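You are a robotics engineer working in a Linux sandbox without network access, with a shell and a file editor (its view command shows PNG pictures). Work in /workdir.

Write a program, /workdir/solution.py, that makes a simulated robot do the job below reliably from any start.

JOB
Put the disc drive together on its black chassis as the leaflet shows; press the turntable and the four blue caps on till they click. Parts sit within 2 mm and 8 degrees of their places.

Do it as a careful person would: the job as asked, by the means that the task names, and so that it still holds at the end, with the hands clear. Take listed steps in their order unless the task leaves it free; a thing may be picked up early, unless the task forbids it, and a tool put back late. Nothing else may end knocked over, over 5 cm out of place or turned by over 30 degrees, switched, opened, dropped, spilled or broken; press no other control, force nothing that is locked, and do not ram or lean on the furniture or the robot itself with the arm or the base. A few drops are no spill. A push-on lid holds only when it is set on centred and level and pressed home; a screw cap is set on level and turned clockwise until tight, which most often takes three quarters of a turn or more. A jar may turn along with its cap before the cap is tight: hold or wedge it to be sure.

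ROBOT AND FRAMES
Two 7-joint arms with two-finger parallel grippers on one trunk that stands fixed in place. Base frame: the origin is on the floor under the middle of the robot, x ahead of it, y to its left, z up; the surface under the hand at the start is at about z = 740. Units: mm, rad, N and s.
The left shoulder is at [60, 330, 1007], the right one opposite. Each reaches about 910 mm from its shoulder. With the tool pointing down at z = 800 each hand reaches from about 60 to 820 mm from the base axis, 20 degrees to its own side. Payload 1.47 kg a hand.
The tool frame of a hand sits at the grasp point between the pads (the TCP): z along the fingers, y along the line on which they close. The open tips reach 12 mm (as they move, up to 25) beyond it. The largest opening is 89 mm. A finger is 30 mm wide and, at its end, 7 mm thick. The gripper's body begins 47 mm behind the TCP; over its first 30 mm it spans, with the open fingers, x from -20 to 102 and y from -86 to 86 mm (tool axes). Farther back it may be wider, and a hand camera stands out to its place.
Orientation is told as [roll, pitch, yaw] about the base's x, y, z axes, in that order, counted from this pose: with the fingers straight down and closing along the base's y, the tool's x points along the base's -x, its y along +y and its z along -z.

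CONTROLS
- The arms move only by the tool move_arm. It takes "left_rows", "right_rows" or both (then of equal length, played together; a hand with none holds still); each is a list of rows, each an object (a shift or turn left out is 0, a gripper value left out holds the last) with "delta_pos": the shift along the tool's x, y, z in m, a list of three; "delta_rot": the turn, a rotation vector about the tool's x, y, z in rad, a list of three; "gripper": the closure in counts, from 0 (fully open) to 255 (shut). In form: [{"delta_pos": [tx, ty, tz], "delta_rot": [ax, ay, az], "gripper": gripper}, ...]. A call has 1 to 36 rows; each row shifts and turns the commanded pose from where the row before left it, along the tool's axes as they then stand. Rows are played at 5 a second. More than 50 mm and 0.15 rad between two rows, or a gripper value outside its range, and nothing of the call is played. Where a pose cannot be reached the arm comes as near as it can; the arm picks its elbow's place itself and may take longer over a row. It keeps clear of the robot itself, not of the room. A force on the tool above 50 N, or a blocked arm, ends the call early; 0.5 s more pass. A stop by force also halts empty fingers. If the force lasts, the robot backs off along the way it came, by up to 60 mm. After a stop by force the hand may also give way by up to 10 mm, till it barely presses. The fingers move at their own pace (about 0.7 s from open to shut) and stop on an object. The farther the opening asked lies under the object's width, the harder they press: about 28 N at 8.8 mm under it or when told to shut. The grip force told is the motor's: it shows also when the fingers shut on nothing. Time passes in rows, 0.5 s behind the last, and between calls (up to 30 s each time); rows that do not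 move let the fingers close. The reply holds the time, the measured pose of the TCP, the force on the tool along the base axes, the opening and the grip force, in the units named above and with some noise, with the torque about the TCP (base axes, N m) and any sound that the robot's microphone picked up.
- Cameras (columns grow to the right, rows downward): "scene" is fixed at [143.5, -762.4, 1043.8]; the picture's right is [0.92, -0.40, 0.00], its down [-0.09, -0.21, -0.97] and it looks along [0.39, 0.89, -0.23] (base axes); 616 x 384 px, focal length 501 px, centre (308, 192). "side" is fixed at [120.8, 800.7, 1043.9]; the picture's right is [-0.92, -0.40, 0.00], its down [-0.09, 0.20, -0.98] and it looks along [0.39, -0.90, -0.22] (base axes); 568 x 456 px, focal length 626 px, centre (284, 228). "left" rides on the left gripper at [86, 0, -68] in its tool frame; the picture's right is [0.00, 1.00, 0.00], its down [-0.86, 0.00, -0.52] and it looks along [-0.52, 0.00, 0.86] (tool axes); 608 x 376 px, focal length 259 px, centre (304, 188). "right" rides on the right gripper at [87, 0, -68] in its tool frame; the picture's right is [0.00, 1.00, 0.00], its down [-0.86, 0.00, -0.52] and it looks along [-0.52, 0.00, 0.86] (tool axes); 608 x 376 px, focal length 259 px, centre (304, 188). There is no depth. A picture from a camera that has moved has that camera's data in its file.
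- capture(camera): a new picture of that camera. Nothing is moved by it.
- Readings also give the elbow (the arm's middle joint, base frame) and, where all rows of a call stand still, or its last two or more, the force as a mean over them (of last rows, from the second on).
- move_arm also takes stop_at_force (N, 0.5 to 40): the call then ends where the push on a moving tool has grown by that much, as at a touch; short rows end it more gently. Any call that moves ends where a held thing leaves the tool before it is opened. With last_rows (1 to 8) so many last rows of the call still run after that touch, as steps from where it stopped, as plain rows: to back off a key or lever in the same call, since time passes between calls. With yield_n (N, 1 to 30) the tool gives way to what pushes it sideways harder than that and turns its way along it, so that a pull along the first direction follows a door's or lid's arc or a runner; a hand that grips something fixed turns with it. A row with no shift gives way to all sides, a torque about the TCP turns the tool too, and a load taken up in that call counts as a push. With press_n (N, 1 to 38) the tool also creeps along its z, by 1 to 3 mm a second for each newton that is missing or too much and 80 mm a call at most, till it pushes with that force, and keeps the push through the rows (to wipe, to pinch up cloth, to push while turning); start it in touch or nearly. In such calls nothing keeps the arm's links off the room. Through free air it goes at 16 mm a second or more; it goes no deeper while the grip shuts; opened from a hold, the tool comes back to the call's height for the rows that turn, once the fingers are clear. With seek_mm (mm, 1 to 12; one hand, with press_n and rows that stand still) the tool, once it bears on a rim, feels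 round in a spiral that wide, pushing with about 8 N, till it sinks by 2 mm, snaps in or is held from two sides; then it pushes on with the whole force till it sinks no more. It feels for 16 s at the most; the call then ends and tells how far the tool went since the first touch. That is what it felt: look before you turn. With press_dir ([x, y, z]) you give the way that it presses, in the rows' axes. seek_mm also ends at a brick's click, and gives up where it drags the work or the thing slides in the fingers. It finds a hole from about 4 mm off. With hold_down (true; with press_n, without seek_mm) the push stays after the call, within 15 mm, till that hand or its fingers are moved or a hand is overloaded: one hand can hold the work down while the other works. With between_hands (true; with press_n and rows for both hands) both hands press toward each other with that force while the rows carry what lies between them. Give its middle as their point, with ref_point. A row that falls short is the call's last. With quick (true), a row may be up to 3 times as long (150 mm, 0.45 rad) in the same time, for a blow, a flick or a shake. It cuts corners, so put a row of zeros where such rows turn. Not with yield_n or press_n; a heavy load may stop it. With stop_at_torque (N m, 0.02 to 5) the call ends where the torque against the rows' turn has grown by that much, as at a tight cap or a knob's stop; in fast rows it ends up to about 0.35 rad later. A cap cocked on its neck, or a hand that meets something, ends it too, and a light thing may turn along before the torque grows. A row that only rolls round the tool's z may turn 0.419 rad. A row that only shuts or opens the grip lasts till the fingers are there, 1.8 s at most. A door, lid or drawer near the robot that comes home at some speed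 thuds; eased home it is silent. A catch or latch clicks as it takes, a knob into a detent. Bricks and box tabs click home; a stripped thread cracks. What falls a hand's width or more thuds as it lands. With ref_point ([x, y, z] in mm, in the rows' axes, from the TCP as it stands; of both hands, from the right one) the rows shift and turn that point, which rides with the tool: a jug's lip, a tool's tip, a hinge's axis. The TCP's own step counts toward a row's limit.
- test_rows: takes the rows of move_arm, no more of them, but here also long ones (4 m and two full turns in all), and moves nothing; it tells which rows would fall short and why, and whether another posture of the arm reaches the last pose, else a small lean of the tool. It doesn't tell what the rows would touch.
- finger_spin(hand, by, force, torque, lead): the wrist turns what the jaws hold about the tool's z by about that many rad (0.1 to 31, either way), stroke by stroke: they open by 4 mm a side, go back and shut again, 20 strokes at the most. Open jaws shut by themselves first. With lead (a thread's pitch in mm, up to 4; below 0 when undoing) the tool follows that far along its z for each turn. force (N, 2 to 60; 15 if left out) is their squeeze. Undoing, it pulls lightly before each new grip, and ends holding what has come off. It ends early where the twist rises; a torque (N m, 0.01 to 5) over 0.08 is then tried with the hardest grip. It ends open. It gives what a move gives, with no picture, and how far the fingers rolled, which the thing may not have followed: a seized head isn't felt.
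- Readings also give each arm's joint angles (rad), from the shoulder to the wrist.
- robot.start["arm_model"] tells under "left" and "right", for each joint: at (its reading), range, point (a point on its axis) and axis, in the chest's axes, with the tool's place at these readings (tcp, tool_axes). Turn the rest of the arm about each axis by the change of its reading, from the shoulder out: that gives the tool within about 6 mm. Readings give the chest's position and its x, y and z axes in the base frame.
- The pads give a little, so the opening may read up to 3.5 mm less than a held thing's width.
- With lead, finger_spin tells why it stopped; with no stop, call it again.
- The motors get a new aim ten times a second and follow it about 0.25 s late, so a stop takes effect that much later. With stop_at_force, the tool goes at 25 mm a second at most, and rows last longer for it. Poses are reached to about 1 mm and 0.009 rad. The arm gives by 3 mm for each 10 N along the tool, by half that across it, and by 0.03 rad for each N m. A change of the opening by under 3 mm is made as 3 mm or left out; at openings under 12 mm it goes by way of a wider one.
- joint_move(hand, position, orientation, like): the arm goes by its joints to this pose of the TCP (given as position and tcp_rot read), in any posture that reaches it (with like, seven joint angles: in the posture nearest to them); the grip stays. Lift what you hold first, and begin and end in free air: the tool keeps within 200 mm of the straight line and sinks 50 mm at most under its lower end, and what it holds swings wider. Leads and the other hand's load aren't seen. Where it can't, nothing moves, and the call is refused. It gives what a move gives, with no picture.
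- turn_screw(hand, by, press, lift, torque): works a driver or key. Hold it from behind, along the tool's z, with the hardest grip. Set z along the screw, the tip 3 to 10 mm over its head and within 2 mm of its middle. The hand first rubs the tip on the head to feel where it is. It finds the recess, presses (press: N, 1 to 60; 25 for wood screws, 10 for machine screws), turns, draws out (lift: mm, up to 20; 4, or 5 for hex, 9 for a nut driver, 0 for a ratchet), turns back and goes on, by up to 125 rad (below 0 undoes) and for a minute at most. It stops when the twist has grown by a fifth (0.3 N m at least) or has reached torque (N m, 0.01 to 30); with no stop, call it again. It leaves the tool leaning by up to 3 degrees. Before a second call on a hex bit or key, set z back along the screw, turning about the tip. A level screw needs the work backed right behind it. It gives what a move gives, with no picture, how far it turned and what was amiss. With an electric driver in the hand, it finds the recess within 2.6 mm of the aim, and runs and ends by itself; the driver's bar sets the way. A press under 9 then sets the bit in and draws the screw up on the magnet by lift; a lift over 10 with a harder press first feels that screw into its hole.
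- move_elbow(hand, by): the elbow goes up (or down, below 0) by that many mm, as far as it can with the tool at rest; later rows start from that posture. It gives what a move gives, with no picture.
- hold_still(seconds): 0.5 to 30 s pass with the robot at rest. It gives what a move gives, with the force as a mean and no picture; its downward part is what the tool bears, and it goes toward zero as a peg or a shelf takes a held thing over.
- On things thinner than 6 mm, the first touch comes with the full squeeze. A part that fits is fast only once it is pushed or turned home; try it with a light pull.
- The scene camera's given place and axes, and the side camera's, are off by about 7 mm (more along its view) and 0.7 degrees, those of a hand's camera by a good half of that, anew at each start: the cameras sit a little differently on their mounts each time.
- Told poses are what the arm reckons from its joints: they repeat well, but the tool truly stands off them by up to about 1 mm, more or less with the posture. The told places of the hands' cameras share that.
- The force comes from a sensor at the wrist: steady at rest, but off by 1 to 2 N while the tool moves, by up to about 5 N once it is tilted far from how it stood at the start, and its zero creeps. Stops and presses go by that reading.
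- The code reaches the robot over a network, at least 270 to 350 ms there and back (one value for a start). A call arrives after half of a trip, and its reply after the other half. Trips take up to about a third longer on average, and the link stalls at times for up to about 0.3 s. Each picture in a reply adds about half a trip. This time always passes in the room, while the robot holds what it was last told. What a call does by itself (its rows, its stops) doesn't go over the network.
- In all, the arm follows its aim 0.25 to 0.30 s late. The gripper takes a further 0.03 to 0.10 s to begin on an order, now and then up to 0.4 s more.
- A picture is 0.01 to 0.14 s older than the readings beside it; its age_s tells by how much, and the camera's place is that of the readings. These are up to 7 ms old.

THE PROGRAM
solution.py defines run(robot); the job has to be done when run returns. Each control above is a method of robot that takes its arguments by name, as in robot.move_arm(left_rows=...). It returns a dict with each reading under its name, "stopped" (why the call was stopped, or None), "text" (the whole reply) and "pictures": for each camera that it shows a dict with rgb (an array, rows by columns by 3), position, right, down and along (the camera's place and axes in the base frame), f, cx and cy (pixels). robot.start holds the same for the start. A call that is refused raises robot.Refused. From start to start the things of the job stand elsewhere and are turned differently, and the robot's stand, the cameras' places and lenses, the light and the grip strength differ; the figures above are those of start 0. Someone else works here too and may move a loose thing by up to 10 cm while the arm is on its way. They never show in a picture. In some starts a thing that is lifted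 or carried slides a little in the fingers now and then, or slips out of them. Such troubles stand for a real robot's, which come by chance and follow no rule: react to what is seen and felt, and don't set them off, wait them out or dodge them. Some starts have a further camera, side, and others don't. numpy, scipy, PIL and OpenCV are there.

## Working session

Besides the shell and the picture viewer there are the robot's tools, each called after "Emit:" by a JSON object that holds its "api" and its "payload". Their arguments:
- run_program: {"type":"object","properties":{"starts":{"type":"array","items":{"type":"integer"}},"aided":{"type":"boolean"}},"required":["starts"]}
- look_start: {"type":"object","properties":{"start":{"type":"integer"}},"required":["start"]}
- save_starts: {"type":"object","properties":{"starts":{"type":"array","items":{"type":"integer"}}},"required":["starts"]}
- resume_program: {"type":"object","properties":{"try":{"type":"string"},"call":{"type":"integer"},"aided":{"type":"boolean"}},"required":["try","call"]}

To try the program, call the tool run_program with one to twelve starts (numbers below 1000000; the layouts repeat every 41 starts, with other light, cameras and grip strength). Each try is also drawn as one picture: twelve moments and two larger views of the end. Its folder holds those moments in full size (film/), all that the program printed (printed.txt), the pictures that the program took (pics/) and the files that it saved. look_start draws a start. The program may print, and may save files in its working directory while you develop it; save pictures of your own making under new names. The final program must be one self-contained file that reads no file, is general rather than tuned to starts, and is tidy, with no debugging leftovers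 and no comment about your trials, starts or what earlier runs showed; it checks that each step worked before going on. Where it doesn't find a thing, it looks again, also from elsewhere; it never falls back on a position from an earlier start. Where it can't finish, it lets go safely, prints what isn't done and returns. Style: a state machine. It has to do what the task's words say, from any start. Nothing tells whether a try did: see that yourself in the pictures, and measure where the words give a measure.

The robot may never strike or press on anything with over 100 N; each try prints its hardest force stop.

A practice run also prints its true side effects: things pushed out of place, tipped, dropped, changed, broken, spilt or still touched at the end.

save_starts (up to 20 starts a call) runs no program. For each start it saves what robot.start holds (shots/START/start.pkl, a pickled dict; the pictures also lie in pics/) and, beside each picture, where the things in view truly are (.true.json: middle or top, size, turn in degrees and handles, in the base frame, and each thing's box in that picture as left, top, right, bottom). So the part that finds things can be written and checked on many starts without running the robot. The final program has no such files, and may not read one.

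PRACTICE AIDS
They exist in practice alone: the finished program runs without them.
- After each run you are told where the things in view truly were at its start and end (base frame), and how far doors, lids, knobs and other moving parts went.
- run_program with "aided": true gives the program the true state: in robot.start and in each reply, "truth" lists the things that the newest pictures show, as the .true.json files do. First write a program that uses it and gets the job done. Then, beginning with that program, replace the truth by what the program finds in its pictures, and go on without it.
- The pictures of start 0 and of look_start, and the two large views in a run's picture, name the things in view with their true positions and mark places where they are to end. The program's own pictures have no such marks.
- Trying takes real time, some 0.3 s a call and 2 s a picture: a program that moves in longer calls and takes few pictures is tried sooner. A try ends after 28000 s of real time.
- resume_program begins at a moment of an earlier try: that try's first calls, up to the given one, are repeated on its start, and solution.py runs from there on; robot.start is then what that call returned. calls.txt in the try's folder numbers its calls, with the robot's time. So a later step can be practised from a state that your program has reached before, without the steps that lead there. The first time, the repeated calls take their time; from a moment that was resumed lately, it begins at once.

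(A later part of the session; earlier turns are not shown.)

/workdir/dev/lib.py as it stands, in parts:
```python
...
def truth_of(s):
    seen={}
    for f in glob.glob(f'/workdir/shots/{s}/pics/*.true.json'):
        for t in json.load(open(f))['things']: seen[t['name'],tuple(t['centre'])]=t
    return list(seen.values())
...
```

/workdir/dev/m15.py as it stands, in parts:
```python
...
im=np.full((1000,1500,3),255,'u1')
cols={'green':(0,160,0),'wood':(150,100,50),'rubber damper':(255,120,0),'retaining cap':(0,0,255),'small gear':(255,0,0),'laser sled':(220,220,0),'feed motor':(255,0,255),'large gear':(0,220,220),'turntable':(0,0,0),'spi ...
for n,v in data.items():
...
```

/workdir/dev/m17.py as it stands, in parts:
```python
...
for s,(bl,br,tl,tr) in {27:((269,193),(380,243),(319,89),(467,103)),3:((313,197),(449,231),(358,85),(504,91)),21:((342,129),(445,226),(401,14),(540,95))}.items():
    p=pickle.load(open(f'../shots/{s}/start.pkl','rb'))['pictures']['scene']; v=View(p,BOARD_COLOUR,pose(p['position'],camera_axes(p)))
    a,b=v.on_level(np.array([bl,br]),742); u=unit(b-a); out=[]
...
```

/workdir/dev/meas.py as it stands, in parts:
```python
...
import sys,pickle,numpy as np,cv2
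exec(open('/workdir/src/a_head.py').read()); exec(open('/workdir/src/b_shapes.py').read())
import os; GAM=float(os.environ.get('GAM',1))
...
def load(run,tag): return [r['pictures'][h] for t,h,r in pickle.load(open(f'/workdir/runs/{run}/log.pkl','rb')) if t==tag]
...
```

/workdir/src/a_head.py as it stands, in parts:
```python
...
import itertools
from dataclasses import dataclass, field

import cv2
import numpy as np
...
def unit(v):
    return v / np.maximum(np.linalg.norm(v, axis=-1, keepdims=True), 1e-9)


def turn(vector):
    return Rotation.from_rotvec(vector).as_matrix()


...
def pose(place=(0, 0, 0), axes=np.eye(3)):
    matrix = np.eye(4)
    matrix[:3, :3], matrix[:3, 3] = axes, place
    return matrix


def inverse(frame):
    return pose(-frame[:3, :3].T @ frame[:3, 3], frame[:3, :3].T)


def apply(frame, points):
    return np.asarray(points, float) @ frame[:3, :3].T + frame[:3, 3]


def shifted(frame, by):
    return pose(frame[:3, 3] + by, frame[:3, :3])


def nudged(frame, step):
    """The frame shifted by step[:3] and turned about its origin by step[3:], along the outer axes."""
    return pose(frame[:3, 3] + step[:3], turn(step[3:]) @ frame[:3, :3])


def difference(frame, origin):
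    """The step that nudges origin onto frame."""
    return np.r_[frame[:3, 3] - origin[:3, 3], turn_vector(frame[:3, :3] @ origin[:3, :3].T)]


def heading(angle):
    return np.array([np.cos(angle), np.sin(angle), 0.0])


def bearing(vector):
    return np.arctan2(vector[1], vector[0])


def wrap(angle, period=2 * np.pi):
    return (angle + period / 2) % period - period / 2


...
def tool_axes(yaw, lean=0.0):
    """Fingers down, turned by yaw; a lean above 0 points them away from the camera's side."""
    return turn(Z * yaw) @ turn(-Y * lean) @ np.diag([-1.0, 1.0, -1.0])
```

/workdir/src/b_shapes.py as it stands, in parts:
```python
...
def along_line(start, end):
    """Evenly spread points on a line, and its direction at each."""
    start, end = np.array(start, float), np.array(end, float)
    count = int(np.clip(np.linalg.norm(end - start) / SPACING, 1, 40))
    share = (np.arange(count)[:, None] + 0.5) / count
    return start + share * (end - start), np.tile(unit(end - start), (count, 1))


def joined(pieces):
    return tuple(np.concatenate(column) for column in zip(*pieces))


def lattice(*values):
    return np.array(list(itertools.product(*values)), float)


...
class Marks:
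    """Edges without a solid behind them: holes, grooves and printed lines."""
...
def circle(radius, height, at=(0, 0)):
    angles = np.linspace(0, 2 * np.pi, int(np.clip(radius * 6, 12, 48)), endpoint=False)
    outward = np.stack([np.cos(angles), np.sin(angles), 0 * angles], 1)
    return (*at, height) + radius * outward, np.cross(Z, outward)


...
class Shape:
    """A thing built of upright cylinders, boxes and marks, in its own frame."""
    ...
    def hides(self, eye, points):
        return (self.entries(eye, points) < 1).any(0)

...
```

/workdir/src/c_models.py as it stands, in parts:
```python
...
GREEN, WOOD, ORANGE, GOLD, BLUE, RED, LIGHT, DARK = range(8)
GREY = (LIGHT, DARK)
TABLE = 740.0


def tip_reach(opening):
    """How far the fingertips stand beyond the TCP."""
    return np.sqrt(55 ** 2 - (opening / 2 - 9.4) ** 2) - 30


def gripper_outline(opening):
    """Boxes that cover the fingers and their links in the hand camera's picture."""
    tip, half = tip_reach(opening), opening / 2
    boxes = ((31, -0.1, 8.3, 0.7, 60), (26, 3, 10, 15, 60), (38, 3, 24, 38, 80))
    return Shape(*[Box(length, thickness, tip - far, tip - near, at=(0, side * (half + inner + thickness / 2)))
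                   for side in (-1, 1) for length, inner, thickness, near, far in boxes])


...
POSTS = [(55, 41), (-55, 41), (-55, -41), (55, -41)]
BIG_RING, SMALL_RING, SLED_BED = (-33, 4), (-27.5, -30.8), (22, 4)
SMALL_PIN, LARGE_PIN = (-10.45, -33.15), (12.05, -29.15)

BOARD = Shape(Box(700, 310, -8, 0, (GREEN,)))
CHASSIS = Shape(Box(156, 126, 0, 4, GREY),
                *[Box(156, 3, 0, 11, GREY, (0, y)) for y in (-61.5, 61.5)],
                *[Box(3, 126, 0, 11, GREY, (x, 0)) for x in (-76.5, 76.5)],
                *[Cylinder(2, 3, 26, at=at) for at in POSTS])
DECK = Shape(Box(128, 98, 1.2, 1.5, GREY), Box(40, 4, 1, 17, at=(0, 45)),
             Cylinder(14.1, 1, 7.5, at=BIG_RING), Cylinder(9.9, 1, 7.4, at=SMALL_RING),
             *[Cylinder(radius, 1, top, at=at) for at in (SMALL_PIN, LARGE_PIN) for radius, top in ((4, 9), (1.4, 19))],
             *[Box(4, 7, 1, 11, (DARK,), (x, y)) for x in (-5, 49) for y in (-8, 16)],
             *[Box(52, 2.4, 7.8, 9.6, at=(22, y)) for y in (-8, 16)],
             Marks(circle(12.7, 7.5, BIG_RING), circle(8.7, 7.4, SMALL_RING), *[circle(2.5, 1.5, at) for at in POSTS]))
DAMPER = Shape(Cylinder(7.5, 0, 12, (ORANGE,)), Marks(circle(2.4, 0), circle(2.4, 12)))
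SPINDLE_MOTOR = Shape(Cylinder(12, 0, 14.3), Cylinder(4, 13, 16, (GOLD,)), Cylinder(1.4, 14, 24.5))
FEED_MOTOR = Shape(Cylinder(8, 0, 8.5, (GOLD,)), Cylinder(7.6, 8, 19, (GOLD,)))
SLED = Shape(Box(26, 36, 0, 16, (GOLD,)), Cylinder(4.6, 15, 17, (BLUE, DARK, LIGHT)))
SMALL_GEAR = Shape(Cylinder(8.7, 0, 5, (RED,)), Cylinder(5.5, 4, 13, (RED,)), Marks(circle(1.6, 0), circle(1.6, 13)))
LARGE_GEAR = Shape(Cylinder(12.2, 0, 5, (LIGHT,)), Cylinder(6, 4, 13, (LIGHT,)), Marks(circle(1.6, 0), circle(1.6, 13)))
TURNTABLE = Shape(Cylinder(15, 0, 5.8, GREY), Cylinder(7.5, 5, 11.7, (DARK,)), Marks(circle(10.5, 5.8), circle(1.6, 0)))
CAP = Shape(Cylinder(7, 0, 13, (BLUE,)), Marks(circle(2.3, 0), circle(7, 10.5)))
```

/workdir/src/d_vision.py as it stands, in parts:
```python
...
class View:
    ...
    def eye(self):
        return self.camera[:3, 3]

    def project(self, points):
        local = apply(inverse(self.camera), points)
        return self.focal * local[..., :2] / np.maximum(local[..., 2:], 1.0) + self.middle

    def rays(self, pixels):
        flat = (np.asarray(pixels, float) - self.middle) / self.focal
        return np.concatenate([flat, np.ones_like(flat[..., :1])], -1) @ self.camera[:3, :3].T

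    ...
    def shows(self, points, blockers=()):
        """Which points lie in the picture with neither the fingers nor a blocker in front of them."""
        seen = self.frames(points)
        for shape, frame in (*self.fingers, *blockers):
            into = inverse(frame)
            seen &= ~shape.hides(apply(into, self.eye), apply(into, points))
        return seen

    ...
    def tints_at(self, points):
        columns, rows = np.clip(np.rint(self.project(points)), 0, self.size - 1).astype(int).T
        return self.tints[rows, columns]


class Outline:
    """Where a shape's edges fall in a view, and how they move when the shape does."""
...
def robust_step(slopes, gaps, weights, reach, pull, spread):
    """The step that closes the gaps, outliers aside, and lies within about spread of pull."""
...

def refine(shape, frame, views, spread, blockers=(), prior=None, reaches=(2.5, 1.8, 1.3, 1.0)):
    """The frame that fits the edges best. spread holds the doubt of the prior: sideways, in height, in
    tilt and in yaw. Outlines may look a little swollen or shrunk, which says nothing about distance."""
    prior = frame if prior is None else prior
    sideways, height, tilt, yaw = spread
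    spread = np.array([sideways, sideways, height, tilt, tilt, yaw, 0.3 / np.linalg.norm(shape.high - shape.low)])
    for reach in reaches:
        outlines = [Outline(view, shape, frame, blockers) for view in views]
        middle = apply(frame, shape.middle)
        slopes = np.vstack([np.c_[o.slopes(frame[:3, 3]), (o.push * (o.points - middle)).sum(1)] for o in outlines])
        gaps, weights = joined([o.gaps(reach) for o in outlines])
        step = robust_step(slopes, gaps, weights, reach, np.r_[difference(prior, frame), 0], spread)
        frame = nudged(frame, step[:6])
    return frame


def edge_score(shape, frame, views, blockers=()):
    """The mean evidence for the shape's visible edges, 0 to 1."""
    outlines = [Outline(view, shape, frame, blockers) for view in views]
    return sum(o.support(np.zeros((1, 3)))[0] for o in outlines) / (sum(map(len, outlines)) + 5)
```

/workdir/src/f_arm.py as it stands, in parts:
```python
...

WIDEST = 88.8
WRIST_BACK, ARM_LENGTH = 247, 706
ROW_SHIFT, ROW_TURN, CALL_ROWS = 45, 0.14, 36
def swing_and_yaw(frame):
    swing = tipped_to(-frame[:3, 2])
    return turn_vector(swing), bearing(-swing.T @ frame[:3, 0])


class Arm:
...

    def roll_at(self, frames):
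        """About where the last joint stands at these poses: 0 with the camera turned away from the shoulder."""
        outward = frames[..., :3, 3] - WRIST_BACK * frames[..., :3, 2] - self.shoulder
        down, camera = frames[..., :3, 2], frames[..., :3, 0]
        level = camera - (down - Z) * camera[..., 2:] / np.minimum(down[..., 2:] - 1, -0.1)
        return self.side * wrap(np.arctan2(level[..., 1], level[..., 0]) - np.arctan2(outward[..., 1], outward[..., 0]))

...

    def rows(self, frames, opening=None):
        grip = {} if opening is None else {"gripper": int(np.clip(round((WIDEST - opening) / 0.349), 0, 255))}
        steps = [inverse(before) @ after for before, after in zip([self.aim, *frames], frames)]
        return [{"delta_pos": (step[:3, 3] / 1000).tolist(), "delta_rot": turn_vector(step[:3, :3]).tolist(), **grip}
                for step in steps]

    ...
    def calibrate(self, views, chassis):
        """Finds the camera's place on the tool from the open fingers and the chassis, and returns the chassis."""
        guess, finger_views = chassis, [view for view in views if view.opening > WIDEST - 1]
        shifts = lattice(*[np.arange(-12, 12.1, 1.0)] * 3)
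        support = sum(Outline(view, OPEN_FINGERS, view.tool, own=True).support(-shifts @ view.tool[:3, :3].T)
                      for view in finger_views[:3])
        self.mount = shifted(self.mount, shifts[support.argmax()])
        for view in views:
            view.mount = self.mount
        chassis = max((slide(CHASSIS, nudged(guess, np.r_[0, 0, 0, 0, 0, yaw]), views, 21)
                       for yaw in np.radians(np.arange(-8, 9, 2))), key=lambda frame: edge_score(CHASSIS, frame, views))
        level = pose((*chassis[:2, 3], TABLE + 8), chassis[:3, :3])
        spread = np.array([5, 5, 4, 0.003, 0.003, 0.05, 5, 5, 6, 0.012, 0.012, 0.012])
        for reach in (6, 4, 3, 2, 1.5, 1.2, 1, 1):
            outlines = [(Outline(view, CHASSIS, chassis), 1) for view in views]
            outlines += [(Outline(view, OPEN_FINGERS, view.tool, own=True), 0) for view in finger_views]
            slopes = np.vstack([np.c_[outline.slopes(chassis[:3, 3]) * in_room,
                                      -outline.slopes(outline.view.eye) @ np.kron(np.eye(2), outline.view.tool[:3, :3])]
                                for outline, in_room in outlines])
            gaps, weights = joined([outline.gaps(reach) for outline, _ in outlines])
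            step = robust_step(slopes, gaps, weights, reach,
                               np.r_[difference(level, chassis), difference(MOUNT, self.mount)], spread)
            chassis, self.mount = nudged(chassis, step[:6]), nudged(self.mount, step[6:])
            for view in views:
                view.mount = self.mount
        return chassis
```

```bash
cd /workdir && python - <<'E'
s=open('src/f_arm.py').read()
a=s.index('    def roll_at'); b=s.index('    def rows(')
s=s[:a]+'''    def facing(self, frames):
        """The turn of the hand about its fingers: 0 with the camera turned away from the shoulder."""
        down, camera = frames[..., :3, 2], frames[..., :3, 0]
        level = camera - (down - Z) * camera[..., 2:] / np.minimum(down[..., 2:] - 1, -0.1)
        return self.side * (bearing(level) - bearing(frames[..., :3, 3] - WRIST_BACK * down - self.shoulder))

    def roll_at(self, frames):
        """About where the last joint stands at these poses."""
        return wrap(self.joints[6] + self.facing(frames) - self.facing(self.tool))

    def reaches(self, frames, spare=0.0):
        outward = frames[..., :3, 3] - WRIST_BACK * frames[..., :3, 2] - self.shoulder
        span = np.linalg.norm(outward, axis=-1)
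        backward = -(unit(outward) * frames[..., :3, 2]).sum(-1)
        return (span < ARM_LENGTH - spare) & (span > 200) & (backward < 0.35) & (np.abs(self.roll_at(frames)) < 2.7)

    def way(self, goals, row_shift=ROW_SHIFT):
        """Poses a row apart, from the commanded one through the goals; the wrist turns within its range."""
        frames = []
        for last, goal in zip([self.aim, *goals], goals):
            (swing, yaw), (new_swing, new_yaw) = swing_and_yaw(last), swing_and_yaw(goal)
            shift, spin = goal[:3, 3] - last[:3, 3], wrap(new_yaw - yaw)
            if abs(spin) > 0.2:
                roll = self.side * (self.roll_at(goal) - self.roll_at(last))
                spin = roll + wrap(spin - roll)
            count = int(max(np.linalg.norm(shift) / row_shift,
                            (np.linalg.norm(new_swing - swing) + abs(spin)) / ROW_TURN)) + 1
            frames += [pose(last[:3, 3] + share * shift,
                            turn(swing + share * (new_swing - swing)) @ tool_axes(yaw + share * spin))
                       for share in np.arange(1, count + 1) / count]
        return frames

'''+s[b:]
open('src/f_arm.py','w').write(s)
s=open('src/a_head.py').read()
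s=s.replace("np.arctan2(vector[1], vector[0])","np.arctan2(vector[..., 1], vector[..., 0])")
open('src/a_head.py','w').write(s)
s=open('src/c_models.py').read()
a=s.index('OPEN_FINGERS'); b=s.index('POSTS =')
s=s[:a]+'''def gripper_points(width):
    """Points on the gripper, from gripping this width to letting it go; those farther up have room to spare."""
    tip, half = tip_reach(width), width / 2
    across = half + np.array([0.5, 4, 7, 7 + RELEASE / 2])
    points = np.vstack([lattice(np.linspace(-15, 15, 11), across, [tip]),
                        lattice((-15, 15), across[::3], tip - np.arange(4, 37, 4)),
                        lattice((-12, 0, 12), [half + 15], [tip - 16]),
                        lattice((-20, 0, 20), [half + 24], [tip - 36]),
                        lattice((-22, 22), (0, 30, half + 50), [-42]),
                        lattice((-42, 42), (0, 30, 60), (-62, -100)),
                        lattice((68, 90, 110), (0, 22), (-44, -70, -95)),
                        lattice([-66], (0, 28), (-102, -135, -168)),
                        lattice((-52, 0, 52), (0, 52), (-190, -240, -290))])
    return np.vstack([points, points * (1, -1, 1)])


FINGER_LINES = (((15, 47.5, 10.2), (15, 51.3, 10.2)), ((15, 52.2, 10), (15, 52.2, -2)),
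                ((12, 45, 10.9), (-12, 45, 10.9)), ((-15, 44.8, 6), (-15, 44.8, -23)))
OPEN_FINGERS = Shape(Marks(*[along_line(*np.multiply(ends, (1, side, 1))) for side in (-1, 1) for ends in FINGER_LINES]))

'''+s[b:]
s=s.replace("TABLE = 740.0\n","TABLE = 740.0\nWIDEST, RELEASE = 88.8, 6.0\n")
s=s.replace("(31, -0.1, 8.3, 0.7, 60), (26, 3, 10, 15, 60), (38, 3, 24, 38, 80)","(31, -0.1, 8.3, 0, 60), (26, 3, 10, 14, 60), (38, 3, 24, 37, 80)")
s=s.replace("BOARD = Shape(Box(700, 310, -8, 0, (GREEN,)))\n","BOARD = Shape(Box(700, 310, -8, 0, (GREEN,)))\nLEAFLET = Shape(Box(460, 320, -3, 3, at=(0, 160)))\nLEAFLET_SLOPE = np.radians(61)\n")
s+='''
@dataclass(eq=False)
class Kind:
    """A kind of part. A hold is (yaw of the fingers, width, lowest and highest height to grip, length to grip)."""
    name: str
    shape: Shape
    tints: tuple
    holds: tuple
    sides: int = 0
    reversible: bool = False


DAMPERS = Kind("damper", DAMPER, (ORANGE,), ((0, 15, 0, 12, 0),), reversible=True)
DECKS = Kind("deck", DECK, GREY, ((0, 4, 1.5, 17, 40), (np.pi / 2, 40, 1.5, 17, 4)), sides=1)
SPINDLE_MOTORS = Kind("spindle motor", SPINDLE_MOTOR, (*GREY, GOLD), ((0, 24, 0, 14, 0),))
FEED_MOTORS = Kind("feed motor", FEED_MOTOR, (GOLD,), ((0, 16, 0, 19, 0),))
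SLEDS = Kind("sled", SLED, (GOLD,), ((np.pi / 2, 26, 0, 16, 36), (0, 36, 0, 16, 26)), sides=2)
SMALL_GEARS = Kind("small gear", SMALL_GEAR, (RED,), ((0, 11, 5, 13, 0),))
LARGE_GEARS = Kind("large gear", LARGE_GEAR, GREY, ((0, 12, 5, 13, 0),))
TURNTABLES = Kind("turntable", TURNTABLE, GREY, ((0, 15, 5.8, 11.7, 0), (0, 30, 0, 5.8, 0)))
CAPS = Kind("cap", CAP, (BLUE,), ((0, 14, 0, 13, 0),))


@dataclass(eq=False)
class Seat:
    """Where a part belongs: its place on a base, and how far above that it first meets what guides it."""
    kind: Kind
    base: Shape
    place: tuple
    mouth: float
    clicks: bool = False


SEATS = [*[Seat(DAMPERS, CHASSIS, (*at, 4), 23) for at in POSTS],
         Seat(DECKS, CHASSIS, (0, 0, 16), 11),
         Seat(SPINDLE_MOTORS, DECK, (*BIG_RING, 1.5), 6),
         Seat(FEED_MOTORS, DECK, (*SMALL_RING, 1.5), 6),
         Seat(SLEDS, DECK, (*SLED_BED, 6), 5),
         Seat(SMALL_GEARS, DECK, (*SMALL_PIN, 9), 11),
         Seat(LARGE_GEARS, DECK, (*LARGE_PIN, 9), 11),
         Seat(TURNTABLES, SPINDLE_MOTOR, (0, 0, 17), 8, clicks=True),
         *[Seat(CAPS, CHASSIS, (*at, 17.5), 9.5, clicks=True) for at in POSTS]]

'''
s=s.replace("Marks(circle(1.6, 0), circle(1.6, 13)))\nTURNTABLE","Marks(circle(1.6, 0), circle(1.6, 13)))\nTURNTABLE")
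open('src/c_models.py','w').write(s)
s=open('src/f_arm.py').read().replace("WIDEST = 88.8\n","")
open('src/f_arm.py','w').write(s)
E
python - <<'E'
exec(open('/workdir/dev/lib.py').read())
import itertools
B=pickle.load(open('/workdir/dev/boards.pkl','rb')); out=[]; ch=[]
for s in range(41):
    T=[t for t in truth_of(s) if t['name'] in('rubber damper','spindle motor','feed motor','small gear','large gear','laser sled','retaining cap','turntable')]
    d=[(np.linalg.norm(np.subtract(a['centre'],b['centre'])[:2])-max(a['size'][:2])/2-max(b['size'][:2])/2,s,a['name'],b['name']) for a,b in itertools.combinations(T,2)]
    out.append(min(d)); ch.append((min((np.abs(np.array(t['centre'][:2])-B[s]-[40,0])-[63,78]).max()-max(t['size'][:2])/2 for t in T),s,len(T)))
    D=[t for t in truth_of(s) if t['name']=='steel deck'][0]; print(s,B[s],D['centre'][:2]-B[s],D['yaw'],D.get('tilt'),len(T),end=' | ' if s%3<2 else '\n')
print(); print(sorted(out)[:5]); print(sorted(ch)[:5])
E
```

```text
0 [541.   0.] [-66. 320.] 99.0 0 14 | 1 [641.   0.] [107. 265.] -53.0 6 14 | 2 [491.   0.] [ 91. 165.] -152.0 7 14
3 [541. -50.] [ 43. 280.] 60.0 4 14 | 4 [491.  50.] [ -1. 269.] 87.0 6 14 | 5 [491.  50.] [ 28. 273.] -60.0 4 14
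6 [ 591. -100.] [ 44. 194.] -109.0 0 14 | 7 [ 541. -100.] [ 52. 252.] 91.0 0 14 | 8 [591.   0.] [  4. 278.] 39.0 6 14
9 [591.  50.] [107. 231.] -66.0 6 14 | 10 [641. -50.] [ 43. 299.] 86.0 4 14 | 11 [491. -50.] [ 24. 258.] -55.0 5 14
12 [491. 100.] [-126.  319.] 15.0 0 14 | 13 [541. 100.] [ 60. 286.] -66.0 4 14 | 14 [591.   0.] [ 98. 267.] 0.0 7 14
15 [641.  50.] [-82. 308.] 115.0 0 14 | 16 [641. -50.] [ 62. 316.] -53.0 4 14 | 17 [541.   0.] [-83. 335.] -120.0 0 14
18 [541.   0.] [ 23. 221.] -115.0 0 14 | 19 [ 541. -100.] [ 26. 167.] -175.0 7 14 | 20 [641.   0.] [ 80. 265.] -164.0 6 14
21 [541.   0.] [-77. 335.] 93.0 0 14 | 22 [541.   0.] [ 86. 179.] -118.0 6 14 | 23 [491.  50.] [ 83. 173.] 64.0 0 14
24 [ 591. -100.] [113. 175.] 105.0 6 14 | 25 [491. -50.] [ 54. 287.] 81.0 4 14 | 26 [ 691. -100.] [  3. 312.] 82.0 4 14
27 [541.   0.] [-113.  264.] 28.0 0 14 | 28 [591.  50.] [-117.  369.] 166.0 6 14 | 29 [591. 100.] [-87. 318.] -162.0 0 14
30 [541.  50.] [ 95. 192.] -19.0 5 14 | 31 [541. -50.] [-40. 342.] 11.0 0 14 | 32 [541.  50.] [  1. 284.] -91.0 4 14
33 [541. 100.] [  6. 235.] -95.0 6 14 | 34 [541.  50.] [ 66. 221.] -135.0 0 14 | 35 [591.   0.] [105. 193.] 71.0 6 14
36 [641. -50.] [ 25. 274.] 154.0 5 14 | 37 [641.   0.] [ 79. 198.] 47.0 0 14 | 38 [ 691. -100.] [ 39. 276.] 11.0 5 14
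39 [541.   0.] [ 39. 318.] 27.0 4 14 | 40 [ 491. -100.] [-39. 351.] 169.0 0 14 | 
[(np.float64(12.618237105091836), 10, 'rubber damper', 'laser sled'), (np.float64(18.08131845707603), 29, 'laser sled', 'retaining cap'), (np.float64(18.56055050963308), 16, 'rubber damper', 'retaining cap'), (np.float64(19.014282800023196), 2, 'rubber damper', 'small gear'), (np.float64(19.052595180880893), 19, 'large gear', 'retaining cap')]
[(np.float64(14.5), 1, 14), (np.float64(14.5), 20, 14), (np.float64(15.0), 15, 14), (np.float64(15.0), 16, 14), (np.float64(15.0), 19, 14)]
```

```bash
cd /workdir && python - <<'E'
s=open('src/b_shapes.py').read()
s=s.replace("    return np.array(list(itertools.product(*values)), float)","    return np.stack(np.meshgrid(*values, indexing=\"ij\"), -1).reshape(-1, len(values)).astype(float)")
open('src/b_shapes.py','w').write(s)
s=open('src/a_head.py').read().replace("import itertools\n","")
s=s.replace("def heading(angle):",'''def spun(frame, angle):
    """The frame turned about its own z."""
    return frame @ pose(axes=turn(Z * angle))


def tilt_of(frame):
    return np.arccos(np.clip(frame[..., 2, 2], -1, 1))


def heading(angle):''')
open('src/a_head.py','w').write(s)
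s=open('src/d_vision.py').read()
a=s.index('def refine('); b=s.index('def edge_score')
s=s[:a]+'''def refine(shape, frame, views, spread, blockers=(), prior=None, axes=np.eye(3), reaches=(2.5, 1.8, 1.3, 1.0)):
    """The frame that fits the edges best. spread is the doubt of the prior along and about the axes.
    Outlines may look a little swollen or shrunk, which says nothing about distance."""
    prior, basis = frame if prior is None else prior, np.kron(np.eye(2), axes)
    spread = np.r_[spread, 0.3 / np.linalg.norm(shape.high - shape.low)]
    for reach in reaches:
        outlines = [Outline(view, shape, frame, blockers) for view in views]
        middle = apply(frame, shape.middle)
        slopes = np.vstack([np.c_[o.slopes(middle) @ basis, (o.push * (o.points - middle)).sum(1)] for o in outlines])
        gaps, weights = joined([o.gaps(reach) for o in outlines])
        centre = pose(shape.middle)
        pull = difference(prior @ centre, frame @ centre) @ basis
        step = robust_step(slopes, gaps, weights, reach, np.r_[pull, 0], spread)
        frame = nudged(frame @ centre, basis @ step[:6]) @ inverse(centre)
    return frame


'''+s[b:]
s+='''
def paint_score(kind, frame, views, blockers=()):
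    """How well the colours in and around the part's outline agree with its paints, -1 to 1."""
    shape, into = kind.shape, inverse(frame)
    worth = np.array([[(tint in solid.paint) * 2 - 1 if solid.paint else 0 for tint in range(8)] for solid in shape.solids])
    agreed, counted = 0, 10
    for view in views:
        outline = view.project(apply(frame, shape.hull))
        low, high = np.maximum(outline.min(0) - 4, 0), np.minimum(outline.max(0) + 4, view.size - 1)
        step = max((high - low).max() / 24, 1)
        pixels = lattice(np.arange(low[0], high[0], step), np.arange(low[1], high[1], step))
        points = view.eye + unit(view.rays(pixels)) * np.linalg.norm(apply(frame, shape.middle) - view.eye)
        entries = shape.entries(apply(into, view.eye), apply(into, points))
        inside = np.isfinite(entries.min(0))
        points[inside] = view.eye + (points[inside] - view.eye) * entries.min(0)[inside, None]
        tints = view.tints_at(points)
        marks = np.where(inside, worth[entries.argmin(0), tints], -1 * np.isin(tints, kind.tints))
        marks = marks[view.shows(points, blockers)]
        agreed, counted = agreed + marks.sum(), counted + np.abs(marks).sum()
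    return agreed / counted

'''
open('src/d_vision.py','w').write(s)
E
cat > src/g_plan.py <<'E'
# ---------------------------------------------------------------- room, grasps and routes

class Relief:
    """A height map of the bench, a millimetre to a cell, with a tight and a roomy margin."""
    ORIGIN, CELLS = np.array([100, -800]), np.array([1100, 1600])

    def __init__(self, heights, solids):
        self.heights = heights.copy()
        for shape, frame in solids:
            hull = apply(frame, shape.hull)
            (x0, y0), (x1, y1) = self.cells(hull.min(0) - 1), self.cells(hull.max(0) + 2)
            points = lattice(np.arange(x0, x1), np.arange(y0, y1), [0]) + (*self.ORIGIN, 0)
            above, into = np.array([*hull.mean(0)[:2], 1e5]), inverse(frame)
            tops = above[2] * (1 - shape.entries(apply(into, above), apply(into, points * (1, 1, 0) + Z * TABLE)).min(0)
                               * (1 - TABLE / above[2]))
            patch = self.heights[x0:x1, y0:y1]
            np.maximum(patch, tops.reshape(patch.shape), out=patch, casting="unsafe")
        self.tight, self.roomy = (cv2.dilate(self.heights, cv2.getStructuringElement(cv2.MORPH_ELLIPSE, (size, size)))
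                                  for size in (3, 9))

    @classmethod
    def around(cls, board):
        """The board on its table; what stands farther off is unknown and counts as ever higher."""
        points = lattice(*map(range, cls.CELLS), [0]) + (*cls.ORIGIN, 0)
        x, y, _ = apply(inverse(board), points).T
        outside = np.maximum(np.abs(x) - BOARD.high[0], y - BOARD.high[1])
        heights = TABLE + np.clip((outside - 70) * 0.9, 0, 150)
        return cls(np.float32(heights).reshape(cls.CELLS), [(BOARD, board)])

    def cells(self, points):
        cells = np.clip(np.rint(points[..., :2] - self.ORIGIN), 0, self.CELLS - 1).astype(int)
        return cells[..., 0], cells[..., 1]

    def headroom(self, frames, points):
        """For each frame, how far its lowest point stays above the tight and above the roomy map."""
        placed = points @ frames[..., :3, :3].swapaxes(-1, -2) + frames[..., None, :3, 3]
        cells = self.cells(placed)
        return [(placed[..., 2] - heights[cells]).min(-1) for heights in (self.tight, self.roomy)]


@dataclass
class Grasp:
    """A way to hold a part: the tool's pose in the part's frame, which may be spun by any of spins."""
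    cost: float
    width: float
    tool: np.ndarray
    spins: np.ndarray
    points: np.ndarray


@cache
def grasps_for(kind):
    """All holds that give the pads enough to grip and keep the gripper off the part, the best first."""
    count, found = kind.sides or 24, []
    spins = np.array([spun(np.eye(4), angle) for angle in np.arange(count) * 2 * np.pi / count])
    for rank, (yaw, width, low, high, length) in enumerate(kind.holds):
        tip, points = tip_reach(width), gripper_points(width)
        anchor = np.array([*kind.handle, (low + high) / 2])
        face = lattice(np.arange(-length / 2, length / 2 + 1, 2), [0], np.arange(low, high, 0.5) - anchor[2])
        leans = np.radians([0, 10, -10, 18, -20, -30, -40, -50, -62, -75, -90, 90])
        for lean, offset, depth, flip in lattice(leans, (0, 4, -4, 7, -7, 10, -10, 12, -12), np.arange(-3, 13, 1.5),
                                                 (0, np.pi)[:1 + (kind.sides == 1)]):
            pad = np.array([offset, 0, tip - depth])
            x, _, z = (face @ tool_axes(0, lean) + pad).T
            touched = face[(np.abs(x) < 14) & (z < tip - 1), 2]
            axes = tool_axes(yaw + flip, lean)
            tool = pose(anchor - axes @ pad, axes)
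            if len(touched) and np.ptp(touched) >= 3 and not kind.shape.hides(Z * 1e5, apply(tool, points) - Z).any():
                cost = 0.4 * rank + 2 * abs(lean) + 0.04 * abs(offset) + 0.25 * max(0, 9 - np.ptp(touched))
                found.append(Grasp(cost + 0.01 * abs(depth), width, tool, spins, points))
    return sorted(found, key=lambda grasp: grasp.cost)


def pose_costs(arm, tools, points, relief):
    """What speaks against standing at each of these tool poses; inf where the arm can't."""
    raised = tools.copy()
    raised[:, 2, 3] += 45
    costs = np.full(len(tools), np.inf)
    able = arm.reaches(tools, 4) & arm.reaches(raised, 2) & (tools[:, 2, 2] < -0.3) & (np.abs(tools[:, 2, 1]) < 0.5)
    if able.any():
        tools = tools[able]
        tight, roomy = relief.headroom(tools, points)
        costs[able] = (np.where(tight > 1.2, 0, np.inf) + 0.6 * (roomy < 2) + 4 * np.abs(tools[:, 2, 1])
                       + 1 + tools[:, 2, 2] + 0.3 * ~arm.reaches(tools, 25) + 0.4 * (np.abs(arm.roll_at(tools)) > 2.3))
    return costs


@dataclass
class Plan:
    """Pick with this arm and grasp; then bring the part to the goal of this number, spun by spin."""
    cost: float
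    arm: Arm
    width: float
    held: np.ndarray
    goal: int
    spin: np.ndarray


def plan_transfer(arm, kind, start, goals, relief, limit=np.inf):
    """The cheapest plan to take the part from start to one of the goals, which are (frame, cost); or None."""
    best = None
    for grasp in grasps_for(kind):
        if grasp.cost >= limit:
            break
        tools = grasp.spins @ grasp.tool
        rolls = arm.roll_at(start @ tools)
        picking = grasp.cost + pose_costs(arm, start @ tools, grasp.points, relief) + 0.04 * np.abs(rolls - arm.joints[6])
        for number, (goal, extra) in enumerate(goals):
            if picking.min() + extra >= limit:
                continue
            placing = extra + pose_costs(arm, goal @ tools, grasp.points, relief)
            costs = picking[:, None] + placing + 0.06 * np.abs(rolls[:, None] - arm.roll_at(goal @ tools))
            if costs.min() < limit:
                limit, (pick, place) = costs.min(), np.unravel_index(costs.argmin(), costs.shape)
                best = Plan(limit, arm, grasp.width, inverse(tools[pick]), number,
                            grasp.spins[place] @ inverse(grasp.spins[pick]))
    return best


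def viewpoints(arm, target, spots, distance, relief, wish=None):
    """Tool poses, all turned alike, that show the target at these spots (right, down) of the picture; or []."""
    roll, lean = wish or (arm.joints[6], 0.0)
    yaws, leans, distances = lattice(swing_and_yaw(arm.aim)[1] + np.arange(24) * np.pi / 12,
                                     (0, 0.3, -0.3, -0.6, -0.85), distance * np.array([1, 1.25, 1.55, 1.9])).T
    axes = np.array([tool_axes(*angles) for angles in zip(yaws, leans)])
    sights = unit(np.c_[spots, np.ones(len(spots))]) @ arm.mount[:3, :3].T
    tools = np.tile(np.eye(4), (len(axes), len(spots), 1, 1))
    tools[..., :3, :3] = axes[:, None]
    tools[..., :3, 3] = target - (arm.mount[:3, 3] + distances[:, None, None] * sights) @ axes.swapaxes(1, 2)
    able = (arm.reaches(tools, 6) & (relief.headroom(tools, gripper_points(arm.opening))[1] > 14)).all(1)
    costs = 2 * np.abs(leans - lean) + 0.25 * np.abs(arm.roll_at(tools[:, 0]) - roll) + 3 * distances / distance
    return list(tools[np.where(able, costs, np.inf).argmin()]) if able.any() else []


def routes(arm, goal, points, relief, hub):
    """Ways to the goal on which these points of the tool stay clear: the lowest first, then round by the hub."""
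    for detour in (False, True):
        for level in (0, *max(min(arm.aim[2, 3], goal[2, 3]), 760) + np.array([15, 30, 50, 80, 120])):
            up, over = (pose((*frame[:2, 3], max(frame[2, 3], level)), frame[:3, :3]) for frame in (arm.aim, goal))
            turning = [pose((*hub[:2], max(up[2, 3], over[2, 3])), frame[:3, :3]) for frame in (up, over)] * detour
            frames = np.array(arm.way([up, *turning, over], 8)[len(arm.way([up], 8)) - 1:])
            if relief.headroom(frames, points)[1].min() > 5:
                yield [up, *turning, over, goal]

E
python - <<'E'
s=open('/workdir/src/a_head.py').read().replace("from dataclasses import dataclass, field\n","from dataclasses import dataclass\nfrom functools import cache\n")
open('/workdir/src/a_head.py','w').write(s)
s=open('/workdir/src/c_models.py').read().replace("    reversible: bool = False\n","    handle: tuple = (0, 0)\n    reversible: bool = False\n").replace("17, 4)), sides=1)","17, 4)), sides=1, handle=(0, 45))")
open('/workdir/src/c_models.py','w').write(s)
E
cat >> dev/lib.py <<'E'
NAMES={'rubber damper':DAMPERS,'steel deck':DECKS,'spindle motor':SPINDLE_MOTORS,'feed motor':FEED_MOTORS,'laser sled':SLEDS,'small gear':SMALL_GEARS,'large gear':LARGE_GEARS,'turntable':TURNTABLES,'retaining cap':CAPS}
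BOARDS=pickle.load(open('/workdir/dev/boards.pkl','rb'))
def true_frame(t,b):
    k=NAMES[t['name']]; c=np.array(t['centre'],float); d=c[:2]-b; o=np.abs(d)-[155,350]
    out=np.r_[np.sign(d)*(np.arange(2)==o.argmax()),0]
    if k is DECKS and o.max()<0: out=unit(np.r_[d-[50,200],0])
    R=turn(np.cross(Z,out)*np.radians(t.get('tilt',0)))@turn(Z*(np.radians(t['yaw']) if k.sides else 0))
    return pose(c-R@[0,0,t['size'][2]/2],R)
E
cat > dev/p1.py <<'E'
from lib import *
import time
from types import SimpleNamespace as NS
t=time.time(); print({k.name:len(grasps_for(k)) for k in NAMES.values()},time.time()-t)
for s in map(int,sys.argv[1:]):
    t=time.time(); S=pickle.load(open(f'../shots/{s}/start.pkl','rb')); b=BOARDS[s]; arms=[Arm(NS(start=S),h) for h in('left','right')]
    board=pose((*b,748),turn(-Z*np.pi/2)); ch=shifted(board,(40,0,0)); base=Relief.around(board)
    leaf=pose((b[0]+205,b[1],740),board[:3,:3]@turn(X*LEAFLET_SLOPE))
    things=[[NAMES[x['name']],true_frame(x,b)] for x in truth_of(s) if x['name'] in NAMES]
    built=[(CHASSIS,ch),(LEAFLET,leaf)]; out=[]
    for seat in SEATS:
        i=[k for k,_ in things].index(seat.kind); k,F=things.pop(i)
        goal=dict(built)[seat.base]@pose(seat.place)
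        R=Relief(base.heights,built+[(k.shape,f) for k,f in things])
        goals=[(shifted(goal,Z*h),.15*h) for h in (0,3,6) if h<=seat.mouth-4]
        if tilt_of(F)>.15: F=pose((b[0]-100,b[1],748))
        P=[p for a in arms if (p:=plan_transfer(a,k,F,goals,R))]
        if P:
            p=min(P,key=lambda p:p.cost); g=inverse(p.held); lean=np.degrees(np.arcsin(-g[2,0]))
            out.append(f'{k.name[:3]}:{p.arm.name[0]}{p.cost:.1f}/{lean:.0f}/h{p.goal}'+(f'/w{p.width}' if len(k.holds)>1 else ''))
        else: out.append(k.name.upper())
        built.append((k.shape,goal))
    print(s,b,' '.join(out),round(time.time()-t))
E
cd dev; python p1.py 0 4 1 10 26 38
```

```text
{'damper': 940, 'deck': 1478, 'spindle motor': 999, 'feed motor': 1076, 'sled': 2376, 'small gear': 65, 'large gear': 52, 'turntable': 875, 'cap': 992} 4.584573030471802
0 [541.   0.] dam:r1.0/-0/h0 dam:l1.0/-0/h0 dam:r1.1/-0/h0 dam:l1.0/-0/h0 dec:l0.3/-0/h0/w4 spi:r1.4/-0/h0 fee:r0.4/-0/h0 sle:r0.5/-0/h0/w36 sma:r2.2/-0/h0 lar:r2.6/10/h0 tur:r1.5/-0/h0/w15 cap:l0.7/-0/h0 cap:r0.6/-0/h0 cap:r0.5/-0/h0 cap:r0.4/-0/h0 4
4 [491.  50.] dam:l1.1/-0/h0 dam:l1.0/-0/h0 dam:l1.2/-0/h0 dam:l1.1/-0/h0 dec:l0.6/-0/h0/w4 spi:l1.4/-0/h0 fee:r0.4/-0/h0 sle:r0.5/-0/h0/w36 sma:l2.1/-0/h0 lar:l2.2/-0/h0 tur:r1.5/-0/h0/w15 cap:l0.7/-0/h0 cap:r1.2/-0/h0 cap:r0.5/-0/h0 cap:r0.4/-0/h0 4
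1 [641.   0.] dam:r2.6/-20/h1 dam:l3.3/-30/h0 dam:l1.1/-0/h0 dam:r1.1/-0/h0 dec:l1.6/-20/h0/w40 spi:r2.5/-10/h0 fee:r0.7/-0/h0 sle:r0.9/-0/h0/w36 sma:l2.1/-0/h0 lar:r2.2/-0/h0 tur:l1.8/-0/h0/w15 cap:r1.2/-10/h0 cap:l1.1/-10/h0 cap:r0.8/-0/h0 cap:r0.4/-0/h0 6
10 [641. -50.] dam:l2.7/-30/h1 dam:r2.1/10/h0 dam:r1.9/-20/h0 dam:r1.1/-0/h0 dec:l2.7/-40/h0/w4 spi:r1.9/-0/h0 fee:r0.4/-0/h0 sle:r0.6/-0/h0/w36 sma:r2.2/-0/h0 lar:r2.2/-0/h0 tur:r2.9/-0/h0/w15 cap:r0.7/-0/h0 cap:r1.4/-10/h0 cap:r0.5/-0/h0 cap:r0.4/-0/h0 6
26 [ 691. -100.] dam:r2.2/-10/h0 dam:r2.7/-20/h0 dam:l1.8/-20/h0 dam:r1.8/-20/h0 DECK spi:r2.5/-10/h0 fee:r0.7/-0/h0 sle:r1.8/-20/h0/w36 sma:r2.1/-0/h0 lar:r2.2/-0/h0 tur:r2.7/10/h0/w15 cap:r1.3/10/h0 cap:r2.0/-20/h0 cap:r0.8/-0/h0 cap:r1.1/-10/h0 7
38 [ 691. -100.] dam:r2.2/-10/h0 dam:r2.7/-20/h0 dam:r1.3/-10/h0 dam:r1.2/-0/h0 DECK spi:r2.5/-10/h0 fee:r0.6/-0/h0 sle:r1.2/10/h0/w36 sma:r2.2/-0/h0 lar:r3.1/-10/h0 tur:r2.7/10/h0/w15 cap:r1.4/-10/h0 cap:r2.0/-20/h0 cap:r0.8/-0/h0 cap:r0.4/-0/h0 7
```

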